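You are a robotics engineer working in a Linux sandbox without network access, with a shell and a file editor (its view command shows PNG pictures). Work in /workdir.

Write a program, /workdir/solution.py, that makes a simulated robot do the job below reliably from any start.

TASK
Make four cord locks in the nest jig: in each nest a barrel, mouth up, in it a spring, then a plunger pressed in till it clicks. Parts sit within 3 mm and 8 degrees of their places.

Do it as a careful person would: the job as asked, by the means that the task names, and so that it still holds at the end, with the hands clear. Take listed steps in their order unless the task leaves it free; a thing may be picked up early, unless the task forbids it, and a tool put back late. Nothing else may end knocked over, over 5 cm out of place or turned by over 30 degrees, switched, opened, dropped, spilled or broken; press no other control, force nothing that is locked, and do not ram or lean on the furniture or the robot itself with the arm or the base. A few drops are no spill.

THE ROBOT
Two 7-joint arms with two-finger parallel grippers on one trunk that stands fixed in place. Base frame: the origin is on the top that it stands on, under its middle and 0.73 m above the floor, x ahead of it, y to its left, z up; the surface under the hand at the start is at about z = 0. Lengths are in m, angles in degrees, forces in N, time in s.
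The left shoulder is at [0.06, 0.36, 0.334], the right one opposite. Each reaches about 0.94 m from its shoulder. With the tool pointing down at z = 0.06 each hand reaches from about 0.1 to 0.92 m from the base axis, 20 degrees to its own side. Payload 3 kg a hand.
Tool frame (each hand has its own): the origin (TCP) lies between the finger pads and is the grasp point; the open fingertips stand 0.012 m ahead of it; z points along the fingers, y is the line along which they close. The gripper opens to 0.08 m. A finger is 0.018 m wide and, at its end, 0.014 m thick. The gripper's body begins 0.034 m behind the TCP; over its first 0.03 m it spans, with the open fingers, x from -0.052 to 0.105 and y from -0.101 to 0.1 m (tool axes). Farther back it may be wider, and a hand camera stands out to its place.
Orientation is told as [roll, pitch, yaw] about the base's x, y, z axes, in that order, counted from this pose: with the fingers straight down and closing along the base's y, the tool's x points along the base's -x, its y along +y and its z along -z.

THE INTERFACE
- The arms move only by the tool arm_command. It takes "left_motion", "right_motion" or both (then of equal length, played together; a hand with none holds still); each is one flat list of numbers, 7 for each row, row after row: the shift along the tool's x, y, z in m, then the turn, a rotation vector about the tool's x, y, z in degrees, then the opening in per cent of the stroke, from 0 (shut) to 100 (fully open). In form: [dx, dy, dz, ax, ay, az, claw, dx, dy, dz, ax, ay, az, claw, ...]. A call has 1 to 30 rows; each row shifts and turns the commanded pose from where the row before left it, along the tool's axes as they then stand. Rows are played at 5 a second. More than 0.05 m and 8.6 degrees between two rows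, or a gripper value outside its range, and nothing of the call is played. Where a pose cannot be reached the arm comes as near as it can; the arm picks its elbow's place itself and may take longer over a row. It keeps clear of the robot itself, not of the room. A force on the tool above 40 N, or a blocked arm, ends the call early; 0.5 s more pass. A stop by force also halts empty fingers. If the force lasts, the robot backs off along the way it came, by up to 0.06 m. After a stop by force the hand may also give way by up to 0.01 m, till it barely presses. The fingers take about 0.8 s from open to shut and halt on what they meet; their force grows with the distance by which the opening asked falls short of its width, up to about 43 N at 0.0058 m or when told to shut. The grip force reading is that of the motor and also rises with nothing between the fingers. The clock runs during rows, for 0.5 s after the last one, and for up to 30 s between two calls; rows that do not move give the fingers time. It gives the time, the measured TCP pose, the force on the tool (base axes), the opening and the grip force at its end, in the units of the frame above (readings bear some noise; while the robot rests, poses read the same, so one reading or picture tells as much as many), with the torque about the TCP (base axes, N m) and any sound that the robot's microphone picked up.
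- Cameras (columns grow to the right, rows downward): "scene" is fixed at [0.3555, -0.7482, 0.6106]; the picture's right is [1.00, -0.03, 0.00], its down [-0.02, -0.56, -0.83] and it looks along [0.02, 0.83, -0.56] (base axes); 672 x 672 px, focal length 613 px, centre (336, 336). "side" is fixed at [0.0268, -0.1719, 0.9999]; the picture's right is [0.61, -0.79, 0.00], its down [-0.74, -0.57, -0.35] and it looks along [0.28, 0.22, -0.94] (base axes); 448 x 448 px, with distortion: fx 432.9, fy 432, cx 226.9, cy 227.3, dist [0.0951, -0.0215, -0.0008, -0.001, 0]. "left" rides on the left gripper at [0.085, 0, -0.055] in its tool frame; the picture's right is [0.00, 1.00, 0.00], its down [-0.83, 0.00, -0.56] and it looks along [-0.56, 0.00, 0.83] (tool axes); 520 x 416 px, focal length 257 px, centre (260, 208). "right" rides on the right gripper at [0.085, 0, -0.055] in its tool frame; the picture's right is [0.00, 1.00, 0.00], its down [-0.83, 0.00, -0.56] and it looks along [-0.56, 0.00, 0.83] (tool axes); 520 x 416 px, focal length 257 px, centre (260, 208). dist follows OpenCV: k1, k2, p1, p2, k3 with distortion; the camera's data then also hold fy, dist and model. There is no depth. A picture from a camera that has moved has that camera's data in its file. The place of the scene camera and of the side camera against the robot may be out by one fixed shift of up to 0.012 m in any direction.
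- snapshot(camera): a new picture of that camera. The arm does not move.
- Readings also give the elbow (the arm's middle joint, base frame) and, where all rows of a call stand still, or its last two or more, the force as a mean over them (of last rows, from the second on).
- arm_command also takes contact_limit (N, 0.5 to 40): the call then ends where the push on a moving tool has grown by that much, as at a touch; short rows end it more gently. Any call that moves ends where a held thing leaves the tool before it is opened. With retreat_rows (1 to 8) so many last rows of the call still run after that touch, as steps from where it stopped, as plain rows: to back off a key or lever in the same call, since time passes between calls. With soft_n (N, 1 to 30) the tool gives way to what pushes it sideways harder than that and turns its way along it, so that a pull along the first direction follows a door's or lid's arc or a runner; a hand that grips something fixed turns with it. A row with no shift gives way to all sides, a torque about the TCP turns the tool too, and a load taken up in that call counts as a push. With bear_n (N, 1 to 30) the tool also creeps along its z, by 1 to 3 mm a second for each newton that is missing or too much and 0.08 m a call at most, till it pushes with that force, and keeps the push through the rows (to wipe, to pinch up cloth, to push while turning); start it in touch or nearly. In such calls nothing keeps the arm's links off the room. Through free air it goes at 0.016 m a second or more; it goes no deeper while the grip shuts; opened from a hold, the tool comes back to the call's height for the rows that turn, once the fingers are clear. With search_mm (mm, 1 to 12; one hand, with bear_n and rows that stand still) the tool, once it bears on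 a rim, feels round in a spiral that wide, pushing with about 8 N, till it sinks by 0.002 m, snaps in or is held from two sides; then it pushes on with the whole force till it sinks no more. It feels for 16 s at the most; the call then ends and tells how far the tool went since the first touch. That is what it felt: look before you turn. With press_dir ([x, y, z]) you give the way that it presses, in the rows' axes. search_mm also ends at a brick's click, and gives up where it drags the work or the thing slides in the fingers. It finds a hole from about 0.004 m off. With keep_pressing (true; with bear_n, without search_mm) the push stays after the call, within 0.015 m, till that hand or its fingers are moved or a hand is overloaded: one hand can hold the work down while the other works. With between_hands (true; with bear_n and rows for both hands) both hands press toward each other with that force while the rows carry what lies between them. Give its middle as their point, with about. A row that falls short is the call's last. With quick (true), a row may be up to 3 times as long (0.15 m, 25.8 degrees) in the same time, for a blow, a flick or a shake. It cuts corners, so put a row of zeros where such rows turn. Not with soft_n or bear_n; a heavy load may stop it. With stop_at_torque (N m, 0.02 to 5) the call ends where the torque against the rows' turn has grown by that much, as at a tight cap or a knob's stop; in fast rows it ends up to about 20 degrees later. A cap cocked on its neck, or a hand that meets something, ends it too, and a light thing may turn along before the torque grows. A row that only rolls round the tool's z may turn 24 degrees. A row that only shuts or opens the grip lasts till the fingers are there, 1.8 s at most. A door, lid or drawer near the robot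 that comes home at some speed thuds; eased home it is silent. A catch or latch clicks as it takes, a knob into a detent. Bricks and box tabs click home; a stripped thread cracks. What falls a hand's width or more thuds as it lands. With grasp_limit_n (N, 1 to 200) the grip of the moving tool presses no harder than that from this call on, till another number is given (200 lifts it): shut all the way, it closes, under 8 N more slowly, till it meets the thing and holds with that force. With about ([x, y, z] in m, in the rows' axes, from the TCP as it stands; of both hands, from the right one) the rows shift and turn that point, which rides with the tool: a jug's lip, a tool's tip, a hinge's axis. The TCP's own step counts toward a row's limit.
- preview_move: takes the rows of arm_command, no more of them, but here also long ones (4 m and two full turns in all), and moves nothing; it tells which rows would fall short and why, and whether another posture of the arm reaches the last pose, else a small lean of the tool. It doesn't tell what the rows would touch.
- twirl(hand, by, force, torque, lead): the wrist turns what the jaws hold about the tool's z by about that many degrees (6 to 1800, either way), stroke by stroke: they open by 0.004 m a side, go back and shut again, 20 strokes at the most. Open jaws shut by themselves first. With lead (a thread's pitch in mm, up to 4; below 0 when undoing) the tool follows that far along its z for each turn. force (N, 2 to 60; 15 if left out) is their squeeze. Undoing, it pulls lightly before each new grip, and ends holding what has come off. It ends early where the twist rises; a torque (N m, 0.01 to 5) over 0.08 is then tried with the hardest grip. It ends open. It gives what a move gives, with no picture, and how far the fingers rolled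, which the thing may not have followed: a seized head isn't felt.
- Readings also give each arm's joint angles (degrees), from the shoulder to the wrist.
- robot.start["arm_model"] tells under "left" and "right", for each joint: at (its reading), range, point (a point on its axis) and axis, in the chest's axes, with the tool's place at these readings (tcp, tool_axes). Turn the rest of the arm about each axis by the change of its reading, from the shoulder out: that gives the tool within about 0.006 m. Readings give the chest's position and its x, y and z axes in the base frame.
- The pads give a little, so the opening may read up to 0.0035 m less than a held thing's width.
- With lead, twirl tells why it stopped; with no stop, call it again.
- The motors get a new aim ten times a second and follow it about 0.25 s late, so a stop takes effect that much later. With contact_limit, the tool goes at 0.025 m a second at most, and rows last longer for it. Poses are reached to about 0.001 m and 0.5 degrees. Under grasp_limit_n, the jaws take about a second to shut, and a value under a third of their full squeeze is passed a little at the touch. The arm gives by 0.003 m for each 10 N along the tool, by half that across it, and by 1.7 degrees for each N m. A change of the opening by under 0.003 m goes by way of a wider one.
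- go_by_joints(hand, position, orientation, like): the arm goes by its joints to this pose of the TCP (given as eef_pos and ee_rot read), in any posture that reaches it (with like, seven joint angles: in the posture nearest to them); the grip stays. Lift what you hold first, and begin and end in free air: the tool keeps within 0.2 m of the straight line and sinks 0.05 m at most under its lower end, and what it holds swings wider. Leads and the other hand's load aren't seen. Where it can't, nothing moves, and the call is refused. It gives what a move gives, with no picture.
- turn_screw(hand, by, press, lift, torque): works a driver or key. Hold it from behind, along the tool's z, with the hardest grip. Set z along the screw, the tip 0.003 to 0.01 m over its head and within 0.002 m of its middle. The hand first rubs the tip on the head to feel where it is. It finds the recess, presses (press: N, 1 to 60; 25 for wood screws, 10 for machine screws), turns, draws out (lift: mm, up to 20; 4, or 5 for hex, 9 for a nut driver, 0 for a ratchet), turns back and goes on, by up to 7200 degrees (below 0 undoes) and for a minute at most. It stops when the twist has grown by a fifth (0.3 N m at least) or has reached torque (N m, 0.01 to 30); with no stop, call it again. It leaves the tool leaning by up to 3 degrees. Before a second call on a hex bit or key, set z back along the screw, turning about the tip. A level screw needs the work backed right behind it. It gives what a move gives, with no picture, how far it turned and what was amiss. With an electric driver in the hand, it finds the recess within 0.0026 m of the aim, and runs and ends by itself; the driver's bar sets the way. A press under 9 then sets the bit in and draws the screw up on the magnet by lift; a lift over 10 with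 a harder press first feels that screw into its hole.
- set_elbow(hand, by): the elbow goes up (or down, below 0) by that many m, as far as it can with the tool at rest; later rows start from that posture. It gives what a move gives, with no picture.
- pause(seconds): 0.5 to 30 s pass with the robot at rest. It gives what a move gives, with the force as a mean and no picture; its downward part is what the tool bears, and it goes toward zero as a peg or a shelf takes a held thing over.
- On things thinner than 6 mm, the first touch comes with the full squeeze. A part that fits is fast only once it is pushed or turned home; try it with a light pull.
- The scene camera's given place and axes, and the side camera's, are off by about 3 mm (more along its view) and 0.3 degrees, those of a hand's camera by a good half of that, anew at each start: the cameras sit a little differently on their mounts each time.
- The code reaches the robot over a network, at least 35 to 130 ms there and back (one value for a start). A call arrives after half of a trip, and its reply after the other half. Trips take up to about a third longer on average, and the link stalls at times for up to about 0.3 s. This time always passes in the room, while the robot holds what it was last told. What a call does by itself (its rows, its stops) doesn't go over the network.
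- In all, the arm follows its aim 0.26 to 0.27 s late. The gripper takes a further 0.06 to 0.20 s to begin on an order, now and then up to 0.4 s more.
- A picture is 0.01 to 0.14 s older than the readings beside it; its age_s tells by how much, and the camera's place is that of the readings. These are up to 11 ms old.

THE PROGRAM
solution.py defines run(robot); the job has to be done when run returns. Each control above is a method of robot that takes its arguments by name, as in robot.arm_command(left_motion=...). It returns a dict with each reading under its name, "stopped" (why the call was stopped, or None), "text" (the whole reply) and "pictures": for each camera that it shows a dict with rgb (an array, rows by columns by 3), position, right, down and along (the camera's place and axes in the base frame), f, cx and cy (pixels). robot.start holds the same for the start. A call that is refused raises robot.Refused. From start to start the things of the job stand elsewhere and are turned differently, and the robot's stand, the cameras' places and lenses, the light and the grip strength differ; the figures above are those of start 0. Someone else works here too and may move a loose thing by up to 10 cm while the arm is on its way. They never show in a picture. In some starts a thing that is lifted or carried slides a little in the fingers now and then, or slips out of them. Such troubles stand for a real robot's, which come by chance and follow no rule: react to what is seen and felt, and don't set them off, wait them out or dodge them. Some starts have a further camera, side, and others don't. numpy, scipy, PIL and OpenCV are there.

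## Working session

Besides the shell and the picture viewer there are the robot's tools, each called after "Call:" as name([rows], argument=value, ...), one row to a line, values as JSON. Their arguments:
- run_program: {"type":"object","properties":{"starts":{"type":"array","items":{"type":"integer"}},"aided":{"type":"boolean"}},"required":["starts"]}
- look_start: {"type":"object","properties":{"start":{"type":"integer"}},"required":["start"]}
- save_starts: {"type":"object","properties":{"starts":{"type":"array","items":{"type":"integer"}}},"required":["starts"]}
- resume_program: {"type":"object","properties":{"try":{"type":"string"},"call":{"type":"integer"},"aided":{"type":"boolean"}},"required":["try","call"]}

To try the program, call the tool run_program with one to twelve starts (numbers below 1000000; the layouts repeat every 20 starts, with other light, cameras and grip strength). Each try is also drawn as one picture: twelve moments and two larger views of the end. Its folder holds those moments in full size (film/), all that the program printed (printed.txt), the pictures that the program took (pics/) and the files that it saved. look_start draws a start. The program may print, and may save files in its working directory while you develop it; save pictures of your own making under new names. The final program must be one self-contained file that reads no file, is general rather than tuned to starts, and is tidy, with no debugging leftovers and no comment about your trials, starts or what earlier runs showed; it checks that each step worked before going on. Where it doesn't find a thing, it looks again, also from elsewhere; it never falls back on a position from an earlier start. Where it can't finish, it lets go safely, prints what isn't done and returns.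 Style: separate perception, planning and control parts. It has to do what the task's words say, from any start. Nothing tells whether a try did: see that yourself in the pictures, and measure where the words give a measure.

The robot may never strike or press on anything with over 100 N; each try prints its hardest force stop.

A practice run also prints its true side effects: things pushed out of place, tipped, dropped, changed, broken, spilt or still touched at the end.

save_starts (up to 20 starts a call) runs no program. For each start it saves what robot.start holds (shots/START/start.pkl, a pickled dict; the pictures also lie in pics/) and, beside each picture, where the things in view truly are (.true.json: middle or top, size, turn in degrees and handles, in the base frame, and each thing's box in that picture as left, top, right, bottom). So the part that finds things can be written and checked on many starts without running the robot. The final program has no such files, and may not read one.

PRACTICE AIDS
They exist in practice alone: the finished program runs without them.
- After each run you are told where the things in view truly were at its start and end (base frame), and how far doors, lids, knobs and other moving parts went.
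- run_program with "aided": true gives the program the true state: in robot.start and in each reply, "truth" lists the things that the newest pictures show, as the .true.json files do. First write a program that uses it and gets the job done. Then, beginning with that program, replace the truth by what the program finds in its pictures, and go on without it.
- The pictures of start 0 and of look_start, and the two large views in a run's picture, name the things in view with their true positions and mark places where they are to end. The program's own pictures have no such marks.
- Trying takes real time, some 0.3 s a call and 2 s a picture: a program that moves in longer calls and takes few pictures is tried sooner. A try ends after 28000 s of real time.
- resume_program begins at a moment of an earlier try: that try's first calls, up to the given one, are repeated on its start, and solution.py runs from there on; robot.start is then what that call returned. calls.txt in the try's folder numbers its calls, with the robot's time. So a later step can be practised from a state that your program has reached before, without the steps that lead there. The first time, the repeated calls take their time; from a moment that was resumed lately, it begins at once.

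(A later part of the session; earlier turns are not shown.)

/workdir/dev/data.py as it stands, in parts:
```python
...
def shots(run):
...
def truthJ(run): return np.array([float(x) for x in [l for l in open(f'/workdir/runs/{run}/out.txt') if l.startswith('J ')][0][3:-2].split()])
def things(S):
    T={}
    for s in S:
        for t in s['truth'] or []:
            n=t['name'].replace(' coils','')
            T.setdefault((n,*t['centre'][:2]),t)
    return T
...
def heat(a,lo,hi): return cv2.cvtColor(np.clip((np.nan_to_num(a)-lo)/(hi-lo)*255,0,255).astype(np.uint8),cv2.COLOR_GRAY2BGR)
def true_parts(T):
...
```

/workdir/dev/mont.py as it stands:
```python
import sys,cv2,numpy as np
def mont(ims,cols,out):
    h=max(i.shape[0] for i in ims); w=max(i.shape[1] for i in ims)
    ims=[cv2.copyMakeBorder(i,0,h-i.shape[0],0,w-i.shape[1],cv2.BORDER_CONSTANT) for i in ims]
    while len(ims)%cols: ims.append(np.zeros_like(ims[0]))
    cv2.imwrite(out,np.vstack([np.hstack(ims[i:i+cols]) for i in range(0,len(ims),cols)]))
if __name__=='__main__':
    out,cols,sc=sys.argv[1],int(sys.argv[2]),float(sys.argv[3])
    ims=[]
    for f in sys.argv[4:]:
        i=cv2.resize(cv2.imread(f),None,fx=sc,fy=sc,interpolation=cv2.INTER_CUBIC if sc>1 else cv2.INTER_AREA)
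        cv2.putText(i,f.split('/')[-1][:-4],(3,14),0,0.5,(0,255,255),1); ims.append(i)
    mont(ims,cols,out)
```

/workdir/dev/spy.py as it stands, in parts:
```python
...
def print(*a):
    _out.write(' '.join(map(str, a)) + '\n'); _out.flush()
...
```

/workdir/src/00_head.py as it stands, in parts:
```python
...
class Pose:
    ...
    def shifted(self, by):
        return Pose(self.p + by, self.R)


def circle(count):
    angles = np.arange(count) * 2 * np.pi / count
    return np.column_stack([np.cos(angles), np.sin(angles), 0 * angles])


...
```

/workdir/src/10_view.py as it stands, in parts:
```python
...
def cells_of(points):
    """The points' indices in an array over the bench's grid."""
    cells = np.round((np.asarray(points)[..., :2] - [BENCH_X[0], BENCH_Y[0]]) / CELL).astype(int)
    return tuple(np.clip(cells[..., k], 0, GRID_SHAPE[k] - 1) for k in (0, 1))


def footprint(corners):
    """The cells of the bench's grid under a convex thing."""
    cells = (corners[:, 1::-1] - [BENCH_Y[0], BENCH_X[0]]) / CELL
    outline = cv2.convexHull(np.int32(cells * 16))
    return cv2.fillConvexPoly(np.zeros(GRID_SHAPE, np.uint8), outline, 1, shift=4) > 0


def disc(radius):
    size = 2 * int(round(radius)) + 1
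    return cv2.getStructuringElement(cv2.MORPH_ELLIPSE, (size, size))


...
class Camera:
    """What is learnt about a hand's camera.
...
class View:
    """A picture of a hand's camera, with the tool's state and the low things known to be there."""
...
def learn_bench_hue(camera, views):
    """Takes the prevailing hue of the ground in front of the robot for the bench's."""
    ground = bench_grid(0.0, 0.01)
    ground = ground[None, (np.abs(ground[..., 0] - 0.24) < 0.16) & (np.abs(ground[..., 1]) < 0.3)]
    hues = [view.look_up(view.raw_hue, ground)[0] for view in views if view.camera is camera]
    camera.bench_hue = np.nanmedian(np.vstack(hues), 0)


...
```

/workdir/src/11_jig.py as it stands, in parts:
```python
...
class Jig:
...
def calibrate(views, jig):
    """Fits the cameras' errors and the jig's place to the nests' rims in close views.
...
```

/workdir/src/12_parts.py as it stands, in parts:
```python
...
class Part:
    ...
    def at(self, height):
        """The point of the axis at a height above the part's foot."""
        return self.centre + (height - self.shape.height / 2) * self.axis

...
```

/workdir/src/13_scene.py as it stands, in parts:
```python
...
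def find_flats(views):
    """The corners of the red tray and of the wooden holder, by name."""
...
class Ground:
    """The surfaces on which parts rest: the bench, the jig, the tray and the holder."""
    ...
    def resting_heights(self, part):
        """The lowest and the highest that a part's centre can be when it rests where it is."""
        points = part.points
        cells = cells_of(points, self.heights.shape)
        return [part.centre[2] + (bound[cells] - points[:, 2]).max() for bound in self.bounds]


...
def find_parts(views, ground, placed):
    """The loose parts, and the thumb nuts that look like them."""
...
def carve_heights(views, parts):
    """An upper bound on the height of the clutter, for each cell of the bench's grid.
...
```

Call:
run_program(starts=[100,102,104,105,109,113,114,117,118,111], aided=true)

```text
start 100: the program ran to its end; ended at 88 s after 64 calls; force stops 0; side effects: none; picture: runs/008_start100/film.png
truly, at the start (base frame, m): big ball barrel middle [0.164, -0.046, 0.012], turned 107.0 degrees; short steel spring middle [0.311, -0.174, 0.009], turned -14.0 degrees; big ball barrel middle [0.389, -0.036, 0.012], turned -152.0 degrees; big ball barrel middle [0.255, -0.036, 0.012], turned -39.0 degrees; short steel spring middle [0.427, 0.07, 0.003], turned 121.0 degrees; big ball barrel middle [0.207, 0.052, 0.012], turned 166.0 degrees; short steel spring middle [0.145, -0.155, 0.003], turned -47.0 degrees; big plunger middle [0.182, -0.113, 0.01], turned -10.0 degrees; big plunger middle [0.385, -0.096, 0.01], turned 121.0 degrees; big plunger middle [0.196, -0.223, 0.01], turned -63.0 degrees; big plunger middle [0.454, -0.23, 0.01], turned -85.0 degrees; set of cord locks leaflet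 middle [0.559, 0.074, 0.133], turned -89.0 degrees; spacer sleeve middle [0.375, -0.34, 0.038], turned 90.0 degrees; short steel spring coils middle [0.427, 0.07, 0.01], slid to 0.0 (shut 0.0, open 0.007); palm press leaflet middle [0.554, -0.54, 0.133], turned -90.0 degrees; spring and plunger holder middle [0.33, -0.195, 0.006], turned -90.0 degrees
truly, at the end (base frame, m): big ball barrel middle [0.164, -0.046, 0.012], turned 107.0 degrees; short steel spring middle [0.311, -0.174, 0.009], turned -14.0 degrees; big ball barrel middle [0.389, -0.036, 0.012], turned -152.0 degrees; short steel spring middle [0.236, 0.097, 0.003], turned -158.0 degrees; big ball barrel middle [0.255, -0.036, 0.012], turned -39.0 degrees; big ball barrel middle [0.207, 0.052, 0.012], turned 166.0 degrees; short steel spring middle [0.145, -0.155, 0.003], turned -47.0 degrees; big plunger middle [0.182, -0.113, 0.01], turned -10.0 degrees; big plunger middle [0.385, -0.096, 0.01], turned 121.0 degrees; big plunger middle [0.196, -0.223, 0.01], turned -63.0 degrees; big plunger middle [0.454, -0.23, 0.01], turned -85.0 degrees; palm press leaflet middle [0.554, -0.54, 0.133], turned -90.0 degrees; spacer sleeve middle [0.375, -0.4, 0.038], turned 90.0 degrees; spacer sleeve middle [0.375, -0.34, 0.038], turned 90.0 degrees; steel ram middle [0.38, -0.755, 0.057], turned 90.0 degrees; black thumb nut middle [0.315, -0.395, 0.008], turned 90.0 degrees
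truly, parts that move: short steel spring coils slides from 0 (shut) to 7 (open) mm: 0 at the start, 0 to 0 on the way, 0 at the end

start 102: the program ran to its end; ended at 92 s after 64 calls; force stops 0; side effects: none; picture: runs/008_start102/film.png
truly, at the start (base frame, m): big ball barrel middle [0.405, -0.028, 0.012], turned -136.0 degrees; big ball barrel middle [0.176, 0.15, 0.012], turned 128.0 degrees; short steel spring middle [0.22, -0.236, 0.003], turned 152.0 degrees; big ball barrel middle [0.235, 0.052, 0.012], turned -145.0 degrees; big ball barrel middle [0.412, 0.101, 0.012], turned -135.0 degrees; short steel spring middle [0.254, -0.068, 0.003], turned -120.0 degrees; big plunger middle [0.407, 0.042, 0.01], turned 105.0 degrees; big plunger middle [0.555, -0.163, 0.01], turned 9.0 degrees; big plunger middle [0.168, -0.126, 0.01], turned -172.0 degrees; big plunger middle [0.424, -0.241, 0.01], turned 48.0 degrees; set of cord locks leaflet middle [0.547, 0.102, 0.133], turned -89.0 degrees; spacer sleeve middle [0.375, -0.29, 0.038], turned 90.0 degrees; spacer sleeve middle [0.375, -0.35, 0.038], turned 90.0 degrees; palm press leaflet middle [0.554, -0.49, 0.133], turned -90.0 degrees; black thumb nut middle [0.315, -0.345, 0.008], turned 90.0 degrees; black thumb nut middle [0.27, -0.29, 0.008], turned 90.0 degrees
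truly, at the end (base frame, m): big ball barrel middle [0.405, -0.028, 0.012], turned -136.0 degrees; short steel spring middle [0.357, 0.154, 0.003], turned -143.0 degrees; big ball barrel middle [0.176, 0.15, 0.012], turned 128.0 degrees; short steel spring middle [0.22, -0.236, 0.003], turned 152.0 degrees; big ball barrel middle [0.235, 0.052, 0.012], turned -145.0 degrees; big ball barrel middle [0.412, 0.101, 0.012], turned -135.0 degrees; short steel spring middle [0.254, -0.068, 0.003], turned -120.0 degrees; big plunger middle [0.407, 0.042, 0.01], turned 105.0 degrees; big plunger middle [0.555, -0.163, 0.01], turned 9.0 degrees; big plunger middle [0.168, -0.126, 0.01], turned -172.0 degrees; big plunger middle [0.424, -0.241, 0.01], turned 48.0 degrees; palm press leaflet middle [0.554, -0.49, 0.133], turned -90.0 degrees; steel ram middle [0.38, -0.705, 0.057], turned 90.0 degrees; spacer sleeve middle [0.375, -0.35, 0.038], turned 90.0 degrees; green press bridge middle [0.315, -0.63, 0.012], turned 0.0 degrees; ram holder middle [0.38, -0.705, 0.019], turned -90.0 degrees
truly, parts that move: short steel spring coils slides from 0 (shut) to 7 (open) mm: 0 at the start, 0 to 0 on the way, 0 at the end

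start 104: the program ran to its end; ended at 83 s after 64 calls; force stops 0; side effects: none; picture: runs/008_start104/film.png
truly, at the start (base frame, m): big ball barrel middle [0.239, 0.103, 0.016], turned 159.0 degrees; short steel spring middle [0.266, -0.358, 0.003], turned -177.0 degrees; big ball barrel middle [0.43, 0.128, 0.012], turned -91.0 degrees; short steel spring middle [0.321, -0.036, 0.003], turned -152.0 degrees; big ball barrel middle [0.086, 0.046, 0.012], turned -16.0 degrees; short steel spring middle [0.149, -0.279, 0.003], turned 152.0 degrees; big ball barrel middle [0.062, 0.125, 0.012], turned -25.0 degrees; short steel spring middle [0.358, -0.005, 0.003], turned 113.0 degrees; big plunger middle [0.126, -0.154, 0.01], turned 59.0 degrees; big plunger middle [0.192, -0.049, 0.01], turned -63.0 degrees; big plunger middle [0.303, -0.106, 0.01], turned -82.0 degrees; big plunger middle [0.098, -0.087, 0.01], turned -168.0 degrees; set of cord locks leaflet middle [0.501, -0.12, 0.133], turned -86.0 degrees; palm press leaflet middle [0.504, -0.59, 0.133], turned -90.0 degrees; spacer sleeve middle [0.325, -0.39, 0.038], turned 90.0 degrees; spacer sleeve middle [0.325, -0.45, 0.038], turned 90.0 degrees
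truly, at the end (base frame, m): big ball barrel middle [0.239, 0.103, 0.016], turned 159.0 degrees; short steel spring middle [0.321, -0.036, 0.003], turned -152.0 degrees; big ball barrel middle [0.086, 0.046, 0.012], turned -16.0 degrees; big ball barrel middle [0.062, 0.125, 0.012], turned -25.0 degrees; short steel spring middle [0.358, -0.005, 0.003], turned 113.0 degrees; big plunger middle [0.126, -0.154, 0.01], turned 59.0 degrees; big plunger middle [0.192, -0.049, 0.01], turned -63.0 degrees; big plunger middle [0.303, -0.106, 0.01], turned -82.0 degrees; big plunger middle [0.098, -0.087, 0.01], turned -168.0 degrees; palm press leaflet middle [0.504, -0.59, 0.133], turned -90.0 degrees; spacer sleeve middle [0.325, -0.45, 0.038], turned 90.0 degrees; spacer sleeve middle [0.325, -0.39, 0.038], turned 90.0 degrees; black thumb nut middle [0.265, -0.445, 0.008], turned 90.0 degrees; funnel and spout holder middle [0.285, 0.64, 0.009], turned -90.0 degrees; yellow inlet funnel middle [0.285, 0.71, 0.031], turned 90.0 degrees; brass nest die middle [0.205, -0.455, 0.01], turned 90.0 degrees
truly, parts that move: short steel spring coils slides from 0 (shut) to 7 (open) mm: 0 at the start, 0 to 0 on the way, 0 at the end

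start 105: the program ran to its end; ended at 90 s after 64 calls; force stops 0; side effects: none; picture: runs/008_start105/film.png
truly, at the start (base frame, m): big ball barrel middle [0.152, -0.024, 0.012], turned 50.0 degrees; big ball barrel middle [0.195, 0.097, 0.012], turned 114.0 degrees; big ball barrel middle [0.34, 0.342, 0.012], turned 49.0 degrees; short steel spring middle [0.397, 0.065, 0.003], turned -176.0 degrees; big ball barrel middle [0.365, 0.025, 0.012], turned -179.0 degrees; big plunger middle [0.376, 0.116, 0.01], turned -1.0 degrees; big plunger middle [0.206, 0.036, 0.01], turned 118.0 degrees; big plunger middle [0.349, 0.068, 0.01], turned 45.0 degrees; big plunger middle [0.229, 0.103, 0.01], turned 97.0 degrees; set of cord locks leaflet middle [0.593, 0.063, 0.133], turned -80.0 degrees; palm press leaflet middle [0.554, -0.49, 0.133], turned -90.0 degrees; spacer sleeve middle [0.375, -0.29, 0.038], turned 90.0 degrees; spacer sleeve middle [0.375, -0.35, 0.038], turned 90.0 degrees; red barrel tray middle [0.315, 0.245, 0.006], turned -90.0 degrees; short steel spring coils middle [0.397, 0.065, 0.01], slid to 0.0 (shut 0.0, open 0.007); short steel spring coils middle [0.374, -0.079, 0.01], slid to 0.0 (shut 0.0, open 0.007)
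truly, at the end (base frame, m): big ball barrel middle [0.152, -0.024, 0.012], turned 50.0 degrees; big ball barrel middle [0.195, 0.097, 0.012], turned 114.0 degrees; big ball barrel middle [0.34, 0.342, 0.012], turned 49.0 degrees; short steel spring middle [0.397, 0.065, 0.003], turned -176.0 degrees; big ball barrel middle [0.365, 0.025, 0.012], turned -179.0 degrees; short steel spring middle [0.374, -0.079, 0.003], turned -49.0 degrees; big plunger middle [0.376, 0.116, 0.01], turned -1.0 degrees; big plunger middle [0.206, 0.036, 0.01], turned 118.0 degrees; big plunger middle [0.349, 0.068, 0.01], turned 45.0 degrees; big plunger middle [0.229, 0.103, 0.01], turned 97.0 degrees; palm press leaflet middle [0.554, -0.49, 0.133], turned -90.0 degrees; steel ram middle [0.38, -0.705, 0.057], turned 90.0 degrees; spacer sleeve middle [0.375, -0.35, 0.038], turned 90.0 degrees; green press bridge middle [0.315, -0.63, 0.012], turned 0.0 degrees; ram holder middle [0.38, -0.705, 0.019], turned -90.0 degrees; spacer sleeve middle [0.375, -0.29, 0.038], turned 90.0 degrees
truly, parts that move: short steel spring coils slides from 0 (shut) to 7 (open) mm: 0 at the start, 0 to 0 on the way, 0 at the end

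start 109: the program ran to its end; ended at 94 s after 64 calls; force stops 0; side effects: none; picture: runs/008_start109/film.png
truly, at the start (base frame, m): big ball barrel middle [0.073, 0.16, 0.012], turned 63.0 degrees; big ball barrel middle [0.364, 0.054, 0.012], turned -106.0 degrees; big ball barrel middle [0.309, 0.305, 0.012], turned 31.0 degrees; big ball barrel middle [0.152, 0.044, 0.012], turned -71.0 degrees; short steel spring middle [0.373, -0.102, 0.003], turned -147.0 degrees; big plunger middle [0.323, -0.009, 0.01], turned 29.0 degrees; big plunger middle [0.185, -0.037, 0.01], turned -58.0 degrees; big plunger middle [0.113, -0.124, 0.01], turned 40.0 degrees; big plunger middle [0.268, -0.295, 0.01], turned -96.0 degrees; set of cord locks leaflet middle [0.533, -0.011, 0.133], turned -88.0 degrees; short steel spring coils middle [0.373, -0.102, 0.01], slid to 0.0 (shut 0.0, open 0.007); spring and plunger holder middle [0.28, -0.195, 0.006], turned -90.0 degrees; short steel spring coils middle [0.194, 0.032, 0.01], slid to 0.0 (shut 0.0, open 0.007); spacer sleeve middle [0.325, -0.34, 0.038], turned 90.0 degrees; red barrel tray middle [0.265, 0.195, 0.006], turned -90.0 degrees; short steel spring coils middle [0.139, -0.005, 0.01], slid to 0.0 (shut 0.0, open 0.007)
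truly, at the end (base frame, m): big ball barrel middle [0.073, 0.16, 0.012], turned 63.0 degrees; big ball barrel middle [0.364, 0.054, 0.012], turned -106.0 degrees; short steel spring middle [0.194, 0.032, 0.003], turned -122.0 degrees; big ball barrel middle [0.309, 0.305, 0.012], turned 31.0 degrees; short steel spring middle [0.067, 0.04, 0.003], turned 34.0 degrees; big ball barrel middle [0.152, 0.044, 0.012], turned -71.0 degrees; short steel spring middle [0.373, -0.102, 0.003], turned -147.0 degrees; big plunger middle [0.323, -0.009, 0.01], turned 29.0 degrees; big plunger middle [0.185, -0.037, 0.01], turned -58.0 degrees; big plunger middle [0.113, -0.124, 0.01], turned 40.0 degrees; big plunger middle [0.268, -0.295, 0.01], turned -96.0 degrees; palm press leaflet middle [0.504, -0.54, 0.133], turned -90.0 degrees; spacer sleeve middle [0.325, -0.4, 0.038], turned 90.0 degrees; spacer sleeve middle [0.325, -0.34, 0.038], turned 90.0 degrees; steel ram middle [0.33, -0.755, 0.057], turned 90.0 degrees; funnel and spout holder middle [0.285, 0.69, 0.009], turned -90.0 degrees
truly, parts that move: short steel spring coils slides from 0 (shut) to 7 (open) mm: 0 at the start, 0 to 0 on the way, 0 at the end

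start 113: the program ran to its end; ended at 86 s after 64 calls; force stops 0; side effects: none; picture: runs/008_start113/film.png
truly, at the start (base frame, m): big ball barrel middle [0.234, 0.299, 0.012], turned -120.0 degrees; short steel spring middle [0.054, -0.122, 0.003], turned 125.0 degrees; big ball barrel middle [0.217, 0.115, 0.012], turned -93.0 degrees; short steel spring middle [0.375, -0.032, 0.003], turned 120.0 degrees; big ball barrel middle [0.177, 0.267, 0.012], turned -22.0 degrees; short steel spring middle [0.437, -0.07, 0.003], turned 69.0 degrees; big ball barrel middle [0.217, -0.003, 0.012], turned 167.0 degrees; big plunger middle [0.327, -0.327, 0.01], turned 32.0 degrees; big plunger middle [0.172, 0.027, 0.01], turned 121.0 degrees; big plunger middle [0.387, -0.279, 0.01], turned -160.0 degrees; big plunger middle [0.391, 0.076, 0.01], turned 3.0 degrees; set of cord locks leaflet middle [0.579, 0.062, 0.133], turned -88.0 degrees; short steel spring coils middle [0.437, -0.07, 0.01], slid to 0.0 (shut 0.0, open 0.007); short steel spring coils middle [0.375, -0.032, 0.01], slid to 0.0 (shut 0.0, open 0.007); red barrel tray middle [0.315, 0.195, 0.006], turned -90.0 degrees; spring and plunger holder middle [0.33, -0.195, 0.006], turned -90.0 degrees
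truly, at the end (base frame, m): big ball barrel middle [0.234, 0.299, 0.012], turned -120.0 degrees; big ball barrel middle [0.217, 0.115, 0.012], turned -93.0 degrees; short steel spring middle [0.375, -0.032, 0.003], turned 120.0 degrees; big ball barrel middle [0.177, 0.267, 0.012], turned -22.0 degrees; short steel spring middle [0.437, -0.07, 0.003], turned 69.0 degrees; big ball barrel middle [0.217, -0.003, 0.012], turned 167.0 degrees; short steel spring middle [0.123, -0.123, 0.003], turned -135.0 degrees; big plunger middle [0.327, -0.327, 0.01], turned 32.0 degrees; big plunger middle [0.172, 0.027, 0.01], turned 121.0 degrees; big plunger middle [0.387, -0.279, 0.01], turned -160.0 degrees; big plunger middle [0.391, 0.076, 0.01], turned 3.0 degrees; palm press leaflet middle [0.554, -0.54, 0.133], turned -90.0 degrees; spacer sleeve middle [0.375, -0.4, 0.038], turned 90.0 degrees; spacer sleeve middle [0.375, -0.34, 0.038], turned 90.0 degrees; steel ram middle [0.38, -0.755, 0.057], turned 90.0 degrees; black thumb nut middle [0.315, -0.395, 0.008], turned 90.0 degrees
truly, parts that move: short steel spring coils slides from 0 (shut) to 7 (open) mm: 0 at the start, 0 to 0 on the way, 0 at the end

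start 114: the program ran to its end; ended at 89 s after 64 calls; force stops 0; side effects: none; picture: runs/008_start114/film.png
truly, at the start (base frame, m): big ball barrel middle [0.37, 0.024, 0.012], turned 57.0 degrees; big ball barrel middle [0.279, 0.134, 0.016], turned -56.0 degrees; short steel spring middle [0.087, 0.05, 0.003], turned 69.0 degrees; big ball barrel middle [0.194, -0.122, 0.012], turned 18.0 degrees; short steel spring middle [0.185, 0.01, 0.003], turned 58.0 degrees; big ball barrel middle [0.342, -0.073, 0.012], turned 140.0 degrees; short steel spring middle [0.322, 0.067, 0.003], turned -26.0 degrees; big plunger middle [0.275, -0.343, 0.01], turned -64.0 degrees; big plunger middle [0.365, -0.152, 0.01], turned -64.0 degrees; big plunger middle [0.06, -0.072, 0.01], turned -10.0 degrees; big plunger middle [0.416, -0.231, 0.01], turned -166.0 degrees; set of cord locks leaflet middle [0.517, -0.1, 0.133], turned -86.0 degrees; spacer sleeve middle [0.325, -0.39, 0.038], turned 90.0 degrees; short steel spring coils middle [0.322, 0.067, 0.01], slid to 0.0 (shut 0.0, open 0.007); spacer sleeve middle [0.325, -0.45, 0.038], turned 90.0 degrees; red barrel tray middle [0.272, 0.172, 0.006], turned -120.0 degrees
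truly, at the end (base frame, m): big ball barrel middle [0.37, 0.024, 0.012], turned 57.0 degrees; short steel spring middle [0.146, -0.242, 0.003], turned 157.0 degrees; big ball barrel middle [0.279, 0.134, 0.016], turned -56.0 degrees; short steel spring middle [0.087, 0.05, 0.003], turned 69.0 degrees; big ball barrel middle [0.194, -0.122, 0.012], turned 18.0 degrees; short steel spring middle [0.185, 0.01, 0.003], turned 58.0 degrees; big ball barrel middle [0.342, -0.073, 0.012], turned 140.0 degrees; big plunger middle [0.275, -0.343, 0.01], turned -64.0 degrees; big plunger middle [0.365, -0.152, 0.01], turned -64.0 degrees; big plunger middle [0.06, -0.072, 0.01], turned -10.0 degrees; big plunger middle [0.416, -0.231, 0.01], turned -166.0 degrees; palm press leaflet middle [0.504, -0.59, 0.133], turned -90.0 degrees; spacer sleeve middle [0.325, -0.45, 0.038], turned 90.0 degrees; spacer sleeve middle [0.325, -0.39, 0.038], turned 90.0 degrees; black thumb nut middle [0.265, -0.445, 0.008], turned 90.0 degrees; funnel and spout holder middle [0.285, 0.64, 0.009], turned -90.0 degrees
truly, parts that move: short steel spring coils slides from 0 (shut) to 7 (open) mm: 0 at the start, 0 to 0 on the way, 0 at the end

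start 117: the program ran to its end; ended at 88 s after 64 calls; force stops 0; side effects: none; picture: runs/008_start117/film.png
truly, at the start (base frame, m): big ball barrel middle [0.353, 0.224, 0.012], turned 160.0 degrees; short steel spring middle [0.15, -0.177, 0.003], turned -136.0 degrees; big ball barrel middle [0.074, -0.068, 0.012], turned 19.0 degrees; short steel spring middle [0.335, -0.426, 0.003], turned -27.0 degrees; big ball barrel middle [0.141, -0.101, 0.012], turned 46.0 degrees; short steel spring middle [0.352, -0.212, 0.003], turned 4.0 degrees; big ball barrel middle [0.205, -0.114, 0.012], turned 38.0 degrees; big plunger middle [0.24, 0.013, 0.01], turned -47.0 degrees; big plunger middle [0.492, -0.323, 0.01], turned -125.0 degrees; big plunger middle [0.309, -0.031, 0.019], turned -60.0 degrees; big plunger middle [0.383, -0.393, 0.01], turned 108.0 degrees; set of cord locks leaflet middle [0.557, -0.067, 0.133], turned -97.0 degrees; spacer sleeve middle [0.375, -0.44, 0.038], turned 90.0 degrees; spacer sleeve middle [0.375, -0.5, 0.038], turned 90.0 degrees; short steel spring coils middle [0.335, -0.426, 0.01], slid to 0.0 (shut 0.0, open 0.007); black thumb nut middle [0.315, -0.495, 0.008], turned 90.0 degrees
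truly, at the end (base frame, m): big ball barrel middle [0.353, 0.224, 0.012], turned 160.0 degrees; short steel spring middle [0.15, -0.177, 0.003], turned -136.0 degrees; big ball barrel middle [0.074, -0.068, 0.012], turned 19.0 degrees; short steel spring middle [0.335, -0.426, 0.003], turned -27.0 degrees; big ball barrel middle [0.141, -0.101, 0.012], turned 46.0 degrees; short steel spring middle [0.352, -0.212, 0.003], turned 4.0 degrees; big ball barrel middle [0.205, -0.114, 0.012], turned 38.0 degrees; short steel spring middle [0.407, -0.147, 0.003], turned 172.0 degrees; big plunger middle [0.24, 0.013, 0.01], turned -47.0 degrees; big plunger middle [0.492, -0.323, 0.01], turned -125.0 degrees; big plunger middle [0.309, -0.031, 0.019], turned -60.0 degrees; big plunger middle [0.383, -0.393, 0.01], turned 108.0 degrees; spacer sleeve middle [0.375, -0.5, 0.038], turned 90.0 degrees; palm press leaflet middle [0.554, -0.64, 0.133], turned -90.0 degrees; spacer sleeve middle [0.375, -0.44, 0.038], turned 90.0 degrees; black thumb nut middle [0.315, -0.495, 0.008], turned 90.0 degrees
truly, parts that move: short steel spring coils slides from 0 (shut) to 7 (open) mm: 0 at the start, 0 to 0 on the way, 0 at the end

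start 118: the program ran to its end; ended at 89 s after 64 calls; force stops 0; side effects: none; picture: runs/008_start118/film.png
truly, at the start (base frame, m): big ball barrel middle [0.153, -0.018, 0.012], turned -4.0 degrees; short steel spring middle [0.234, -0.009, 0.003], turned 112.0 degrees; big ball barrel middle [0.085, -0.006, 0.012], turned 57.0 degrees; big ball barrel middle [0.399, -0.011, 0.012], turned 124.0 degrees; short steel spring middle [0.441, 0.101, 0.003], turned -102.0 degrees; big ball barrel middle [0.206, -0.062, 0.012], turned -142.0 degrees; short steel spring middle [0.433, -0.375, 0.003], turned -14.0 degrees; big plunger middle [0.223, -0.089, 0.009], turned 167.0 degrees; big plunger middle [0.417, -0.175, 0.01], turned 74.0 degrees; big plunger middle [0.384, -0.069, 0.01], turned -151.0 degrees; big plunger middle [0.204, -0.347, 0.01], turned 141.0 degrees; palm press leaflet middle [0.554, -0.59, 0.133], turned -90.0 degrees; set of cord locks leaflet middle [0.581, -0.101, 0.133], turned -97.0 degrees; spacer sleeve middle [0.375, -0.45, 0.038], turned 90.0 degrees; spacer sleeve middle [0.375, -0.39, 0.038], turned 90.0 degrees; short steel spring coils middle [0.433, -0.375, 0.01], slid to 0.0 (shut 0.0, open 0.007)
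truly, at the end (base frame, m): big ball barrel middle [0.153, -0.018, 0.012], turned -4.0 degrees; short steel spring middle [0.234, -0.009, 0.003], turned 112.0 degrees; big ball barrel middle [0.085, -0.006, 0.012], turned 57.0 degrees; big ball barrel middle [0.399, -0.011, 0.012], turned 124.0 degrees; short steel spring middle [0.441, 0.101, 0.003], turned -102.0 degrees; big ball barrel middle [0.206, -0.062, 0.012], turned -142.0 degrees; big plunger middle [0.223, -0.089, 0.009], turned 167.0 degrees; big plunger middle [0.417, -0.175, 0.01], turned 74.0 degrees; big plunger middle [0.384, -0.069, 0.01], turned -151.0 degrees; big plunger middle [0.204, -0.347, 0.01], turned 141.0 degrees; palm press leaflet middle [0.554, -0.59, 0.133], turned -90.0 degrees; spacer sleeve middle [0.375, -0.45, 0.038], turned 90.0 degrees; spacer sleeve middle [0.375, -0.39, 0.038], turned 90.0 degrees; black thumb nut middle [0.315, -0.445, 0.008], turned 90.0 degrees; brass nest die middle [0.255, -0.455, 0.01], turned 90.0 degrees; black thumb nut middle [0.27, -0.39, 0.008], turned 90.0 degrees
truly, parts that move: short steel spring coils slides from 0 (shut) to 7 (open) mm: 0 at the start, 0 to 0 on the way, 0 at the end

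start 111: the program ran to its end; ended at 87 s after 64 calls; force stops 0; side effects: none; picture: runs/008_start111/film.png
truly, at the start (base frame, m): big ball barrel middle [0.24, -0.06, 0.012], turned 9.0 degrees; big ball barrel middle [0.149, -0.063, 0.012], turned 143.0 degrees; big ball barrel middle [0.214, 0.006, 0.012], turned 11.0 degrees; big ball barrel middle [0.235, 0.217, 0.016], turned -115.0 degrees; big plunger middle [0.197, -0.207, 0.01], turned 177.0 degrees; big plunger middle [0.399, 0.086, 0.01], turned -20.0 degrees; big plunger middle [0.396, -0.016, 0.01], turned -54.0 degrees; big plunger middle [0.156, -0.24, 0.01], turned -148.0 degrees; set of cord locks leaflet middle [0.562, 0.011, 0.133], turned -96.0 degrees; spacer sleeve middle [0.375, -0.34, 0.038], turned 90.0 degrees; red barrel tray middle [0.221, 0.214, 0.006], turned -75.0 degrees; spring and plunger holder middle [0.33, -0.195, 0.006], turned -90.0 degrees; spacer sleeve middle [0.375, -0.4, 0.038], turned 90.0 degrees
truly, at the end (base frame, m): big ball barrel middle [0.24, -0.06, 0.012], turned 9.0 degrees; big ball barrel middle [0.149, -0.063, 0.012], turned 143.0 degrees; short steel spring middle [0.291, 0.136, 0.01], turned 134.0 degrees; big ball barrel middle [0.214, 0.006, 0.012], turned 11.0 degrees; short steel spring middle [0.229, -0.155, 0.003], turned -36.0 degrees; big ball barrel middle [0.235, 0.217, 0.016], turned -115.0 degrees; short steel spring middle [0.363, -0.083, 0.003], turned -154.0 degrees; big plunger middle [0.197, -0.207, 0.01], turned 177.0 degrees; big plunger middle [0.399, 0.086, 0.01], turned -20.0 degrees; big plunger middle [0.396, -0.016, 0.01], turned -54.0 degrees; big plunger middle [0.156, -0.24, 0.01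], turned -148.0 degrees; palm press leaflet middle [0.554, -0.54, 0.133], turned -90.0 degrees; spacer sleeve middle [0.375, -0.4, 0.038], turned 90.0 degrees; spacer sleeve middle [0.375, -0.34, 0.038], turned 90.0 degrees; steel ram middle [0.38, -0.755, 0.057], turned 90.0 degrees; black thumb nut middle [0.315, -0.395, 0.008], turned 90.0 degrees
truly, parts that move: short steel spring coils slides from 0 (shut) to 7 (open) mm: 0 at the start, 0 to 0 on the way, 0 at the end
```

```bash
cd /workdir
cat >> dev/data.py <<'EOF'
SURV2=['008_start%d'%s for s in (100,102,104,105,109,111,113,114,117,118)]
def survey2(run):
    S=shots(run); cams={h:Camera() for h in ('left','right')}
    V=[View(s['pic'],cams[s['side']],s['tool'],s['width']) for s in S]
    for c in cams.values(): learn_bench_hue(c,V[:18])
    J=truthJ(run); jig,m=calibrate(V[18:26],Jig(J[0],J[1],0))
    G=Ground(jig,find_flats(V[:18]))
    V=[View(s['pic'],cams[s['side']],s['tool'].shifted(cams[s['side']].error[0]),s['width'],G.hulls) for s in S]
    return S,V,G
EOF
cat > dev/t16.py <<'EOF'
from data import *
ims=[]
for run in SURV2[int(sys.argv[1])::2]:
    S,V,G=survey2(run); P=true_parts(things(S).values())
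    t=time.time(); F=find_parts(V,G,[]); t1=time.time(); H=carve_heights(V,F); print(run,list(G.flats),'%.1f %.1f'%(t1-t,time.time()-t1))
    used=set(); q={}
    for sh,c,t in P:
        m=[f for f in F if np.linalg.norm(f.centre-c)<.012]
        used.update(map(id,m))
        if len(m)!=1 or m[0].shape is not sh or np.linalg.norm(m[0].centre-c)>.0025 or abs(m[0].tilt-t.get('tilt',0))>20: print('   BAD',sh.name,c,t.get('tilt'),[(f.shape.name,f.centre,round(f.tilt),round(float(f.quality),2)) for f in m])
        else: q.setdefault(sh.name,[]).append(round(float(m[0].quality),2))
    print('  ',q)
    for f in F:
        if id(f) not in used: print('   EXTRA',f.shape.name,f.centre,round(f.tilt),round(f.quality,2))
    im=cv2.applyColorMap(heat(np.sqrt(H),0,.55),cv2.COLORMAP_TURBO)
    for h in [*G.hulls]+[h for f in F for h in f.hulls]: im[footprint(h)&(H==0)]=200
    for t in things(S).values():
        if 'sleeve' in t['name']: cv2.circle(im,tuple(map(int,cells_of(t['centre'])))[::-1],6,(255,255,255),1)
    cv2.imwrite(f'v/h_{run}.png',im)
EOF
export OMP_NUM_THREADS=1; python3 dev/t16.py 0 > v/o0.txt & python3 dev/t16.py 1 > v/o1.txt; wait; cat v/o0.txt v/o1.txt; python3 dev/mont.py v/a.png 4 .7 v/h_008*.png
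```

```text
Traceback (most recent call last):
  File "/workdir/dev/t16.py", line 5, in <module>
    t=time.time(); F=find_parts(V,G,[]); t1=time.time(); H=carve_heights(V,F); print(run,list(G.flats),'%.1f %.1f'%(t1-t,time.time()-t1))
                     ~~~~~~~~~~^^^^^^^^
  File "<string>", line 704, in find_parts
  File "<string>", line 693, in consider
  File "<string>", line 693, in <genexpr>
  File "<string>", line 610, in best
  File "<string>", line 610, in <genexpr>
  File "<string>", line 598, in place
  File "<string>", line 669, in resting_heights
TypeError: cells_of() takes 1 positional argument but 2 were given
Traceback (most recent call last):
  File "/workdir/dev/t16.py", line 5, in <module>
    t=time.time(); F=find_parts(V,G,[]); t1=time.time(); H=carve_heights(V,F); print(run,list(G.flats),'%.1f %.1f'%(t1-t,time.time()-t1))
                     ~~~~~~~~~~^^^^^^^^
  File "<string>", line 704, in find_parts
  File "<string>", line 693, in consider
  File "<string>", line 693, in <genexpr>
  File "<string>", line 610, in best
  File "<string>", line 610, in <genexpr>
  File "<string>", line 598, in place
  File "<string>", line 669, in resting_heights
TypeError: cells_of() takes 1 positional argument but 2 were given
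[ WARN:0@0.007] global loadsave.cpp:275 findDecoder imread_('v/h_008*.png'): can't open/read file: check file path/integrity
Traceback (most recent call last):
  File "/workdir/dev/mont.py", line 11, in <module>
    i=cv2.resize(cv2.imread(f),None,fx=sc,fy=sc,interpolation=cv2.INTER_CUBIC if sc>1 else cv2.INTER_AREA)
cv2.error: OpenCV(4.12.0) /io/opencv/modules/imgproc/src/resize.cpp:4208: error: (-215:Assertion failed) !ssize.empty() in function 'resize'
```

View /workdir/v/a.png

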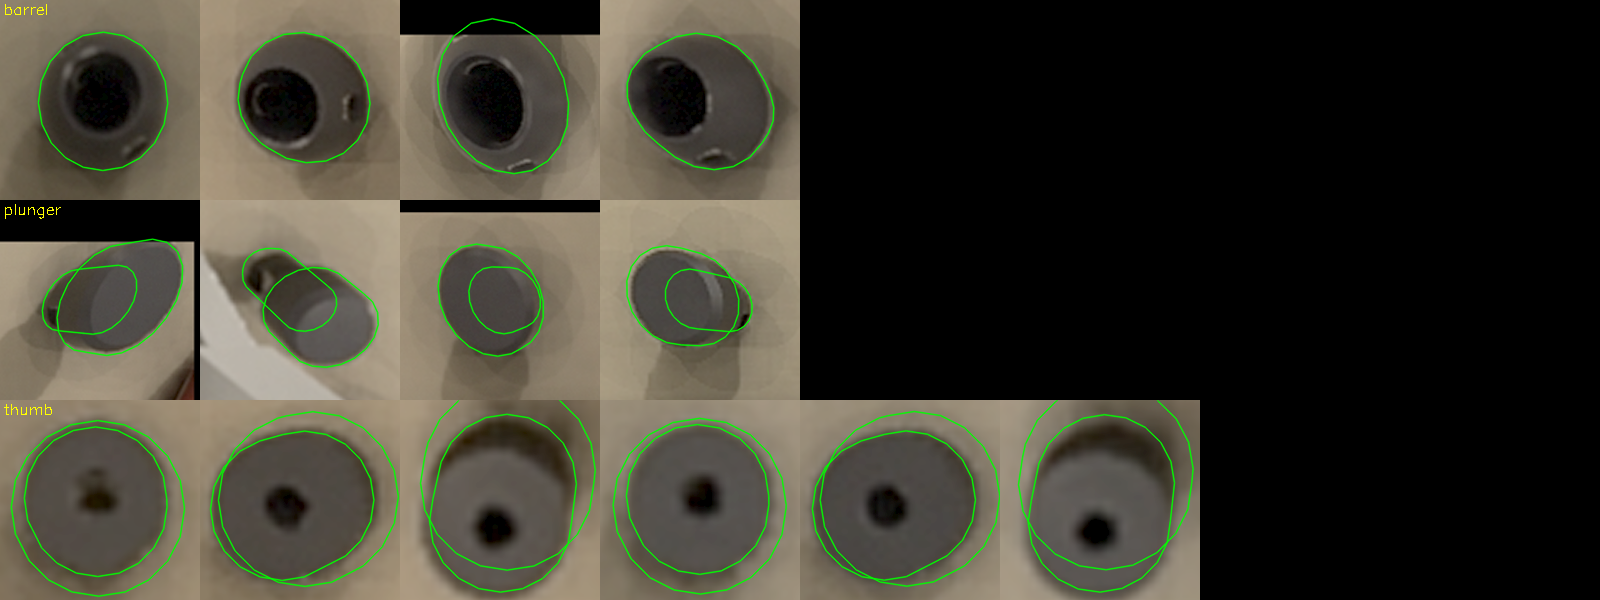

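```bash
cd /workdir && sed -i 's/cells_of(points, self.heights.shape)/cells_of(points)/' src/13_scene.py; export OMP_NUM_THREADS=1; python3 dev/t16.py 0 > v/o0.txt & python3 dev/t16.py 1 > v/o1.txt; wait; cat v/o0.txt v/o1.txt; python3 dev/mont.py v/a.png 4 .7 v/h_008*.png
```

```text
008_start100 ['tray', 'holder'] 7.2 2.9
   {'barrel': [1.7, 1.96, 2.04, 2.05], 'spring': [0.67, 0.63, 0.75, 0.69], 'plunger': [1.54, 1.53, 1.48, 1.46], 'thumb nut': [1.17, 1.31]}
008_start104 ['tray', 'holder'] 6.2 2.9
   {'barrel': [1.66, 1.52, 1.62, 1.36], 'spring': [0.73, 0.82, 0.64, 0.75], 'plunger': [1.37, 1.78, 1.44, 1.39], 'thumb nut': [0.94]}
   EXTRA thumb nut [ 0.2206 -0.3897  0.0075] 0 1.02
   EXTRA plunger [0.2845 0.5643 0.0095] 0 0.55
008_start109 ['tray', 'holder'] 6.8 2.7
   {'barrel': [1.52, 1.79, 1.69, 2.01], 'spring': [0.77, 0.55, 0.66, 0.68], 'plunger': [1.65, 1.65, 1.41, 1.34], 'thumb nut': [1.16, 1.11]}
   EXTRA plunger [ 0.2704 -0.6131  0.0088] 90 0.69
008_start113 ['tray', 'holder'] 5.8 2.8
   {'barrel': [1.72, 1.68, 1.63, 2.07], 'spring': [0.71, 0.73, 0.78, 0.83], 'plunger': [1.31, 1.42, 1.36, 1.52], 'thumb nut': [1.06, 1.23]}
008_start117 ['tray', 'holder'] 5.8 2.8
   BAD plunger [ 0.309 -0.031  0.019] 30 [('plunger', array([ 0.3108, -0.0305,  0.0175]), 0, 0.62)]
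   {'barrel': [1.81, 1.58, 1.5, 1.96], 'spring': [0.64, 0.72, 0.68, 0.73], 'plunger': [1.4, 1.38, 1.35], 'thumb nut': [1.08, 0.94]}
   EXTRA plunger [0.3342 0.5142 0.0095] 0 0.61
   EXTRA spring [ 0.453  -0.1781  0.005 ] 90 0.49
008_start102 ['tray', 'holder'] 6.3 2.7
   {'barrel': [1.67, 1.48, 2.04, 1.82], 'spring': [0.68, 0.7, 0.66, 0.65], 'plunger': [1.47, 1.21, 1.46, 1.36], 'thumb nut': [1.17, 1.27]}
   EXTRA plunger [ 0.3146 -0.5659  0.0088] 90 0.61
   EXTRA spring [ 0.3119 -0.6206  0.005 ] 90 0.54
008_start105 ['tray', 'holder'] 5.7 2.5
   {'barrel': [1.71, 1.86, 1.69, 1.86], 'spring': [0.63, 0.73, 0.51, 0.73], 'plunger': [1.63, 1.71, 1.48, 2.13], 'thumb nut': [1.17, 1.3]}
008_start111 ['tray', 'holder'] 5.7 2.6
   BAD spring [0.291  0.136  0.0136] 180 [('spring', array([0.2905, 0.1351, 0.007 ]), 0, 0.58)]
   {'barrel': [2.04, 1.68, 2.04, 1.45], 'plunger': [1.41, 1.49, 1.52, 1.3], 'thumb nut': [1.12, 1.29], 'spring': [0.71, 0.8, 0.64]}
008_start114 ['tray', 'holder'] 7.0 2.8
   {'barrel': [1.73, 1.78, 1.94, 1.93], 'spring': [0.61, 0.64, 0.49, 0.78], 'plunger': [1.36, 1.53, 1.35, 1.56], 'thumb nut': [0.95, 1.02]}
   EXTRA plunger [0.2822 0.5676 0.0095] 0 0.69
008_start118 ['tray', 'holder'] 6.4 3.0
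   {'barrel': [1.58, 1.37, 1.85, 1.9], 'spring': [0.58, 0.71, 0.68], 'plunger': [1.24, 1.32, 1.53, 1.01], 'thumb nut': [1.02, 1.18]}
   EXTRA plunger [0.3347 0.5671 0.0095] 0 0.65
   EXTRA spring [ 0.4325 -0.3756  0.007 ] 0 0.79
```

View /workdir/v/a.png

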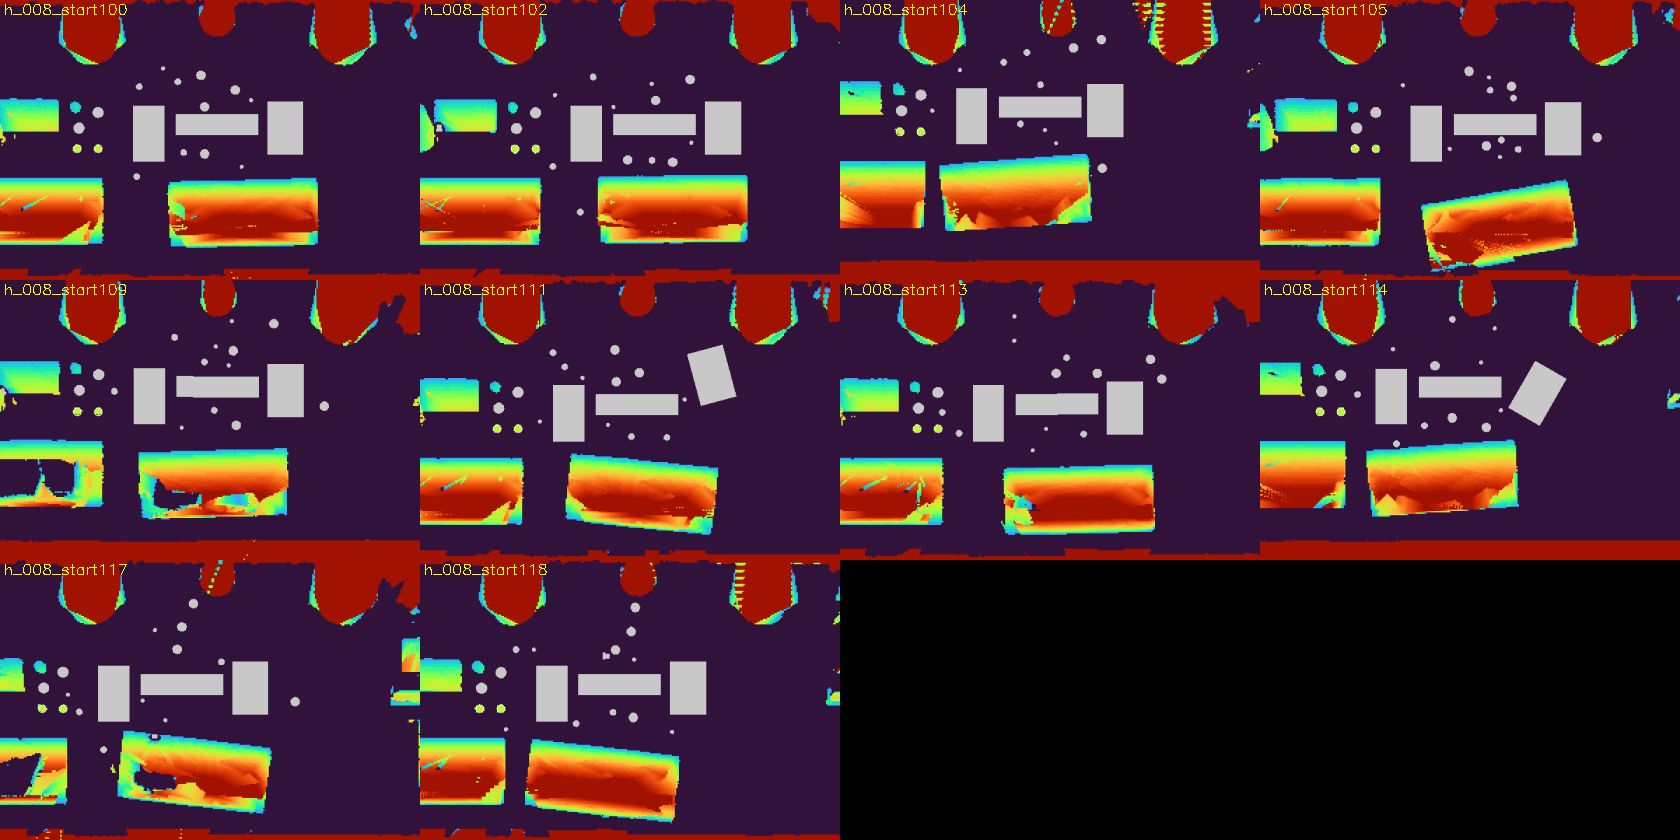

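```bash
cd /workdir; cat > dev/t17.py <<'EOF'
from data import *
ims=[]
for run,idx in (('008_start109',(1,3)),('008_start117',(1,8))):
    S,V,G=survey2(run)
    for i in idx:
        v=V[i]; a=v.picture['rgb'][...,::-1].copy(); a[cv2.morphologyEx(np.uint8(v.bare),cv2.MORPH_GRADIENT,disc(1))>0]=(0,0,255)
        ims+= [a,cv2.applyColorMap(heat(v.coldness,-.15,.25),cv2.COLORMAP_TURBO)]
        sc=np.zeros((416,520,3),np.uint8); x=np.clip((np.log(v.grey+4)-3.5)/2.1*520,0,519).astype(int); y=np.clip((.3-v.coldness)/.5*416,0,415).astype(int)
        h=np.zeros((416,520)); np.add.at(h,(y[v.clear],x[v.clear]),1); sc=cv2.applyColorMap(heat(np.log1p(h),0,5),cv2.COLORMAP_HOT)
        for c in (0,.05,.1): cv2.line(sc,(0,int((.3-c)/.5*416)),(520,int((.3-c)/.5*416)),(0,200,0))
        ims.append(sc)
mont([cv2.resize(i,None,fx=.85,fy=.85,interpolation=cv2.INTER_AREA) for i in ims],3,'v/a.png')
EOF
python3 dev/t17.py
```

```text
(no output)
```

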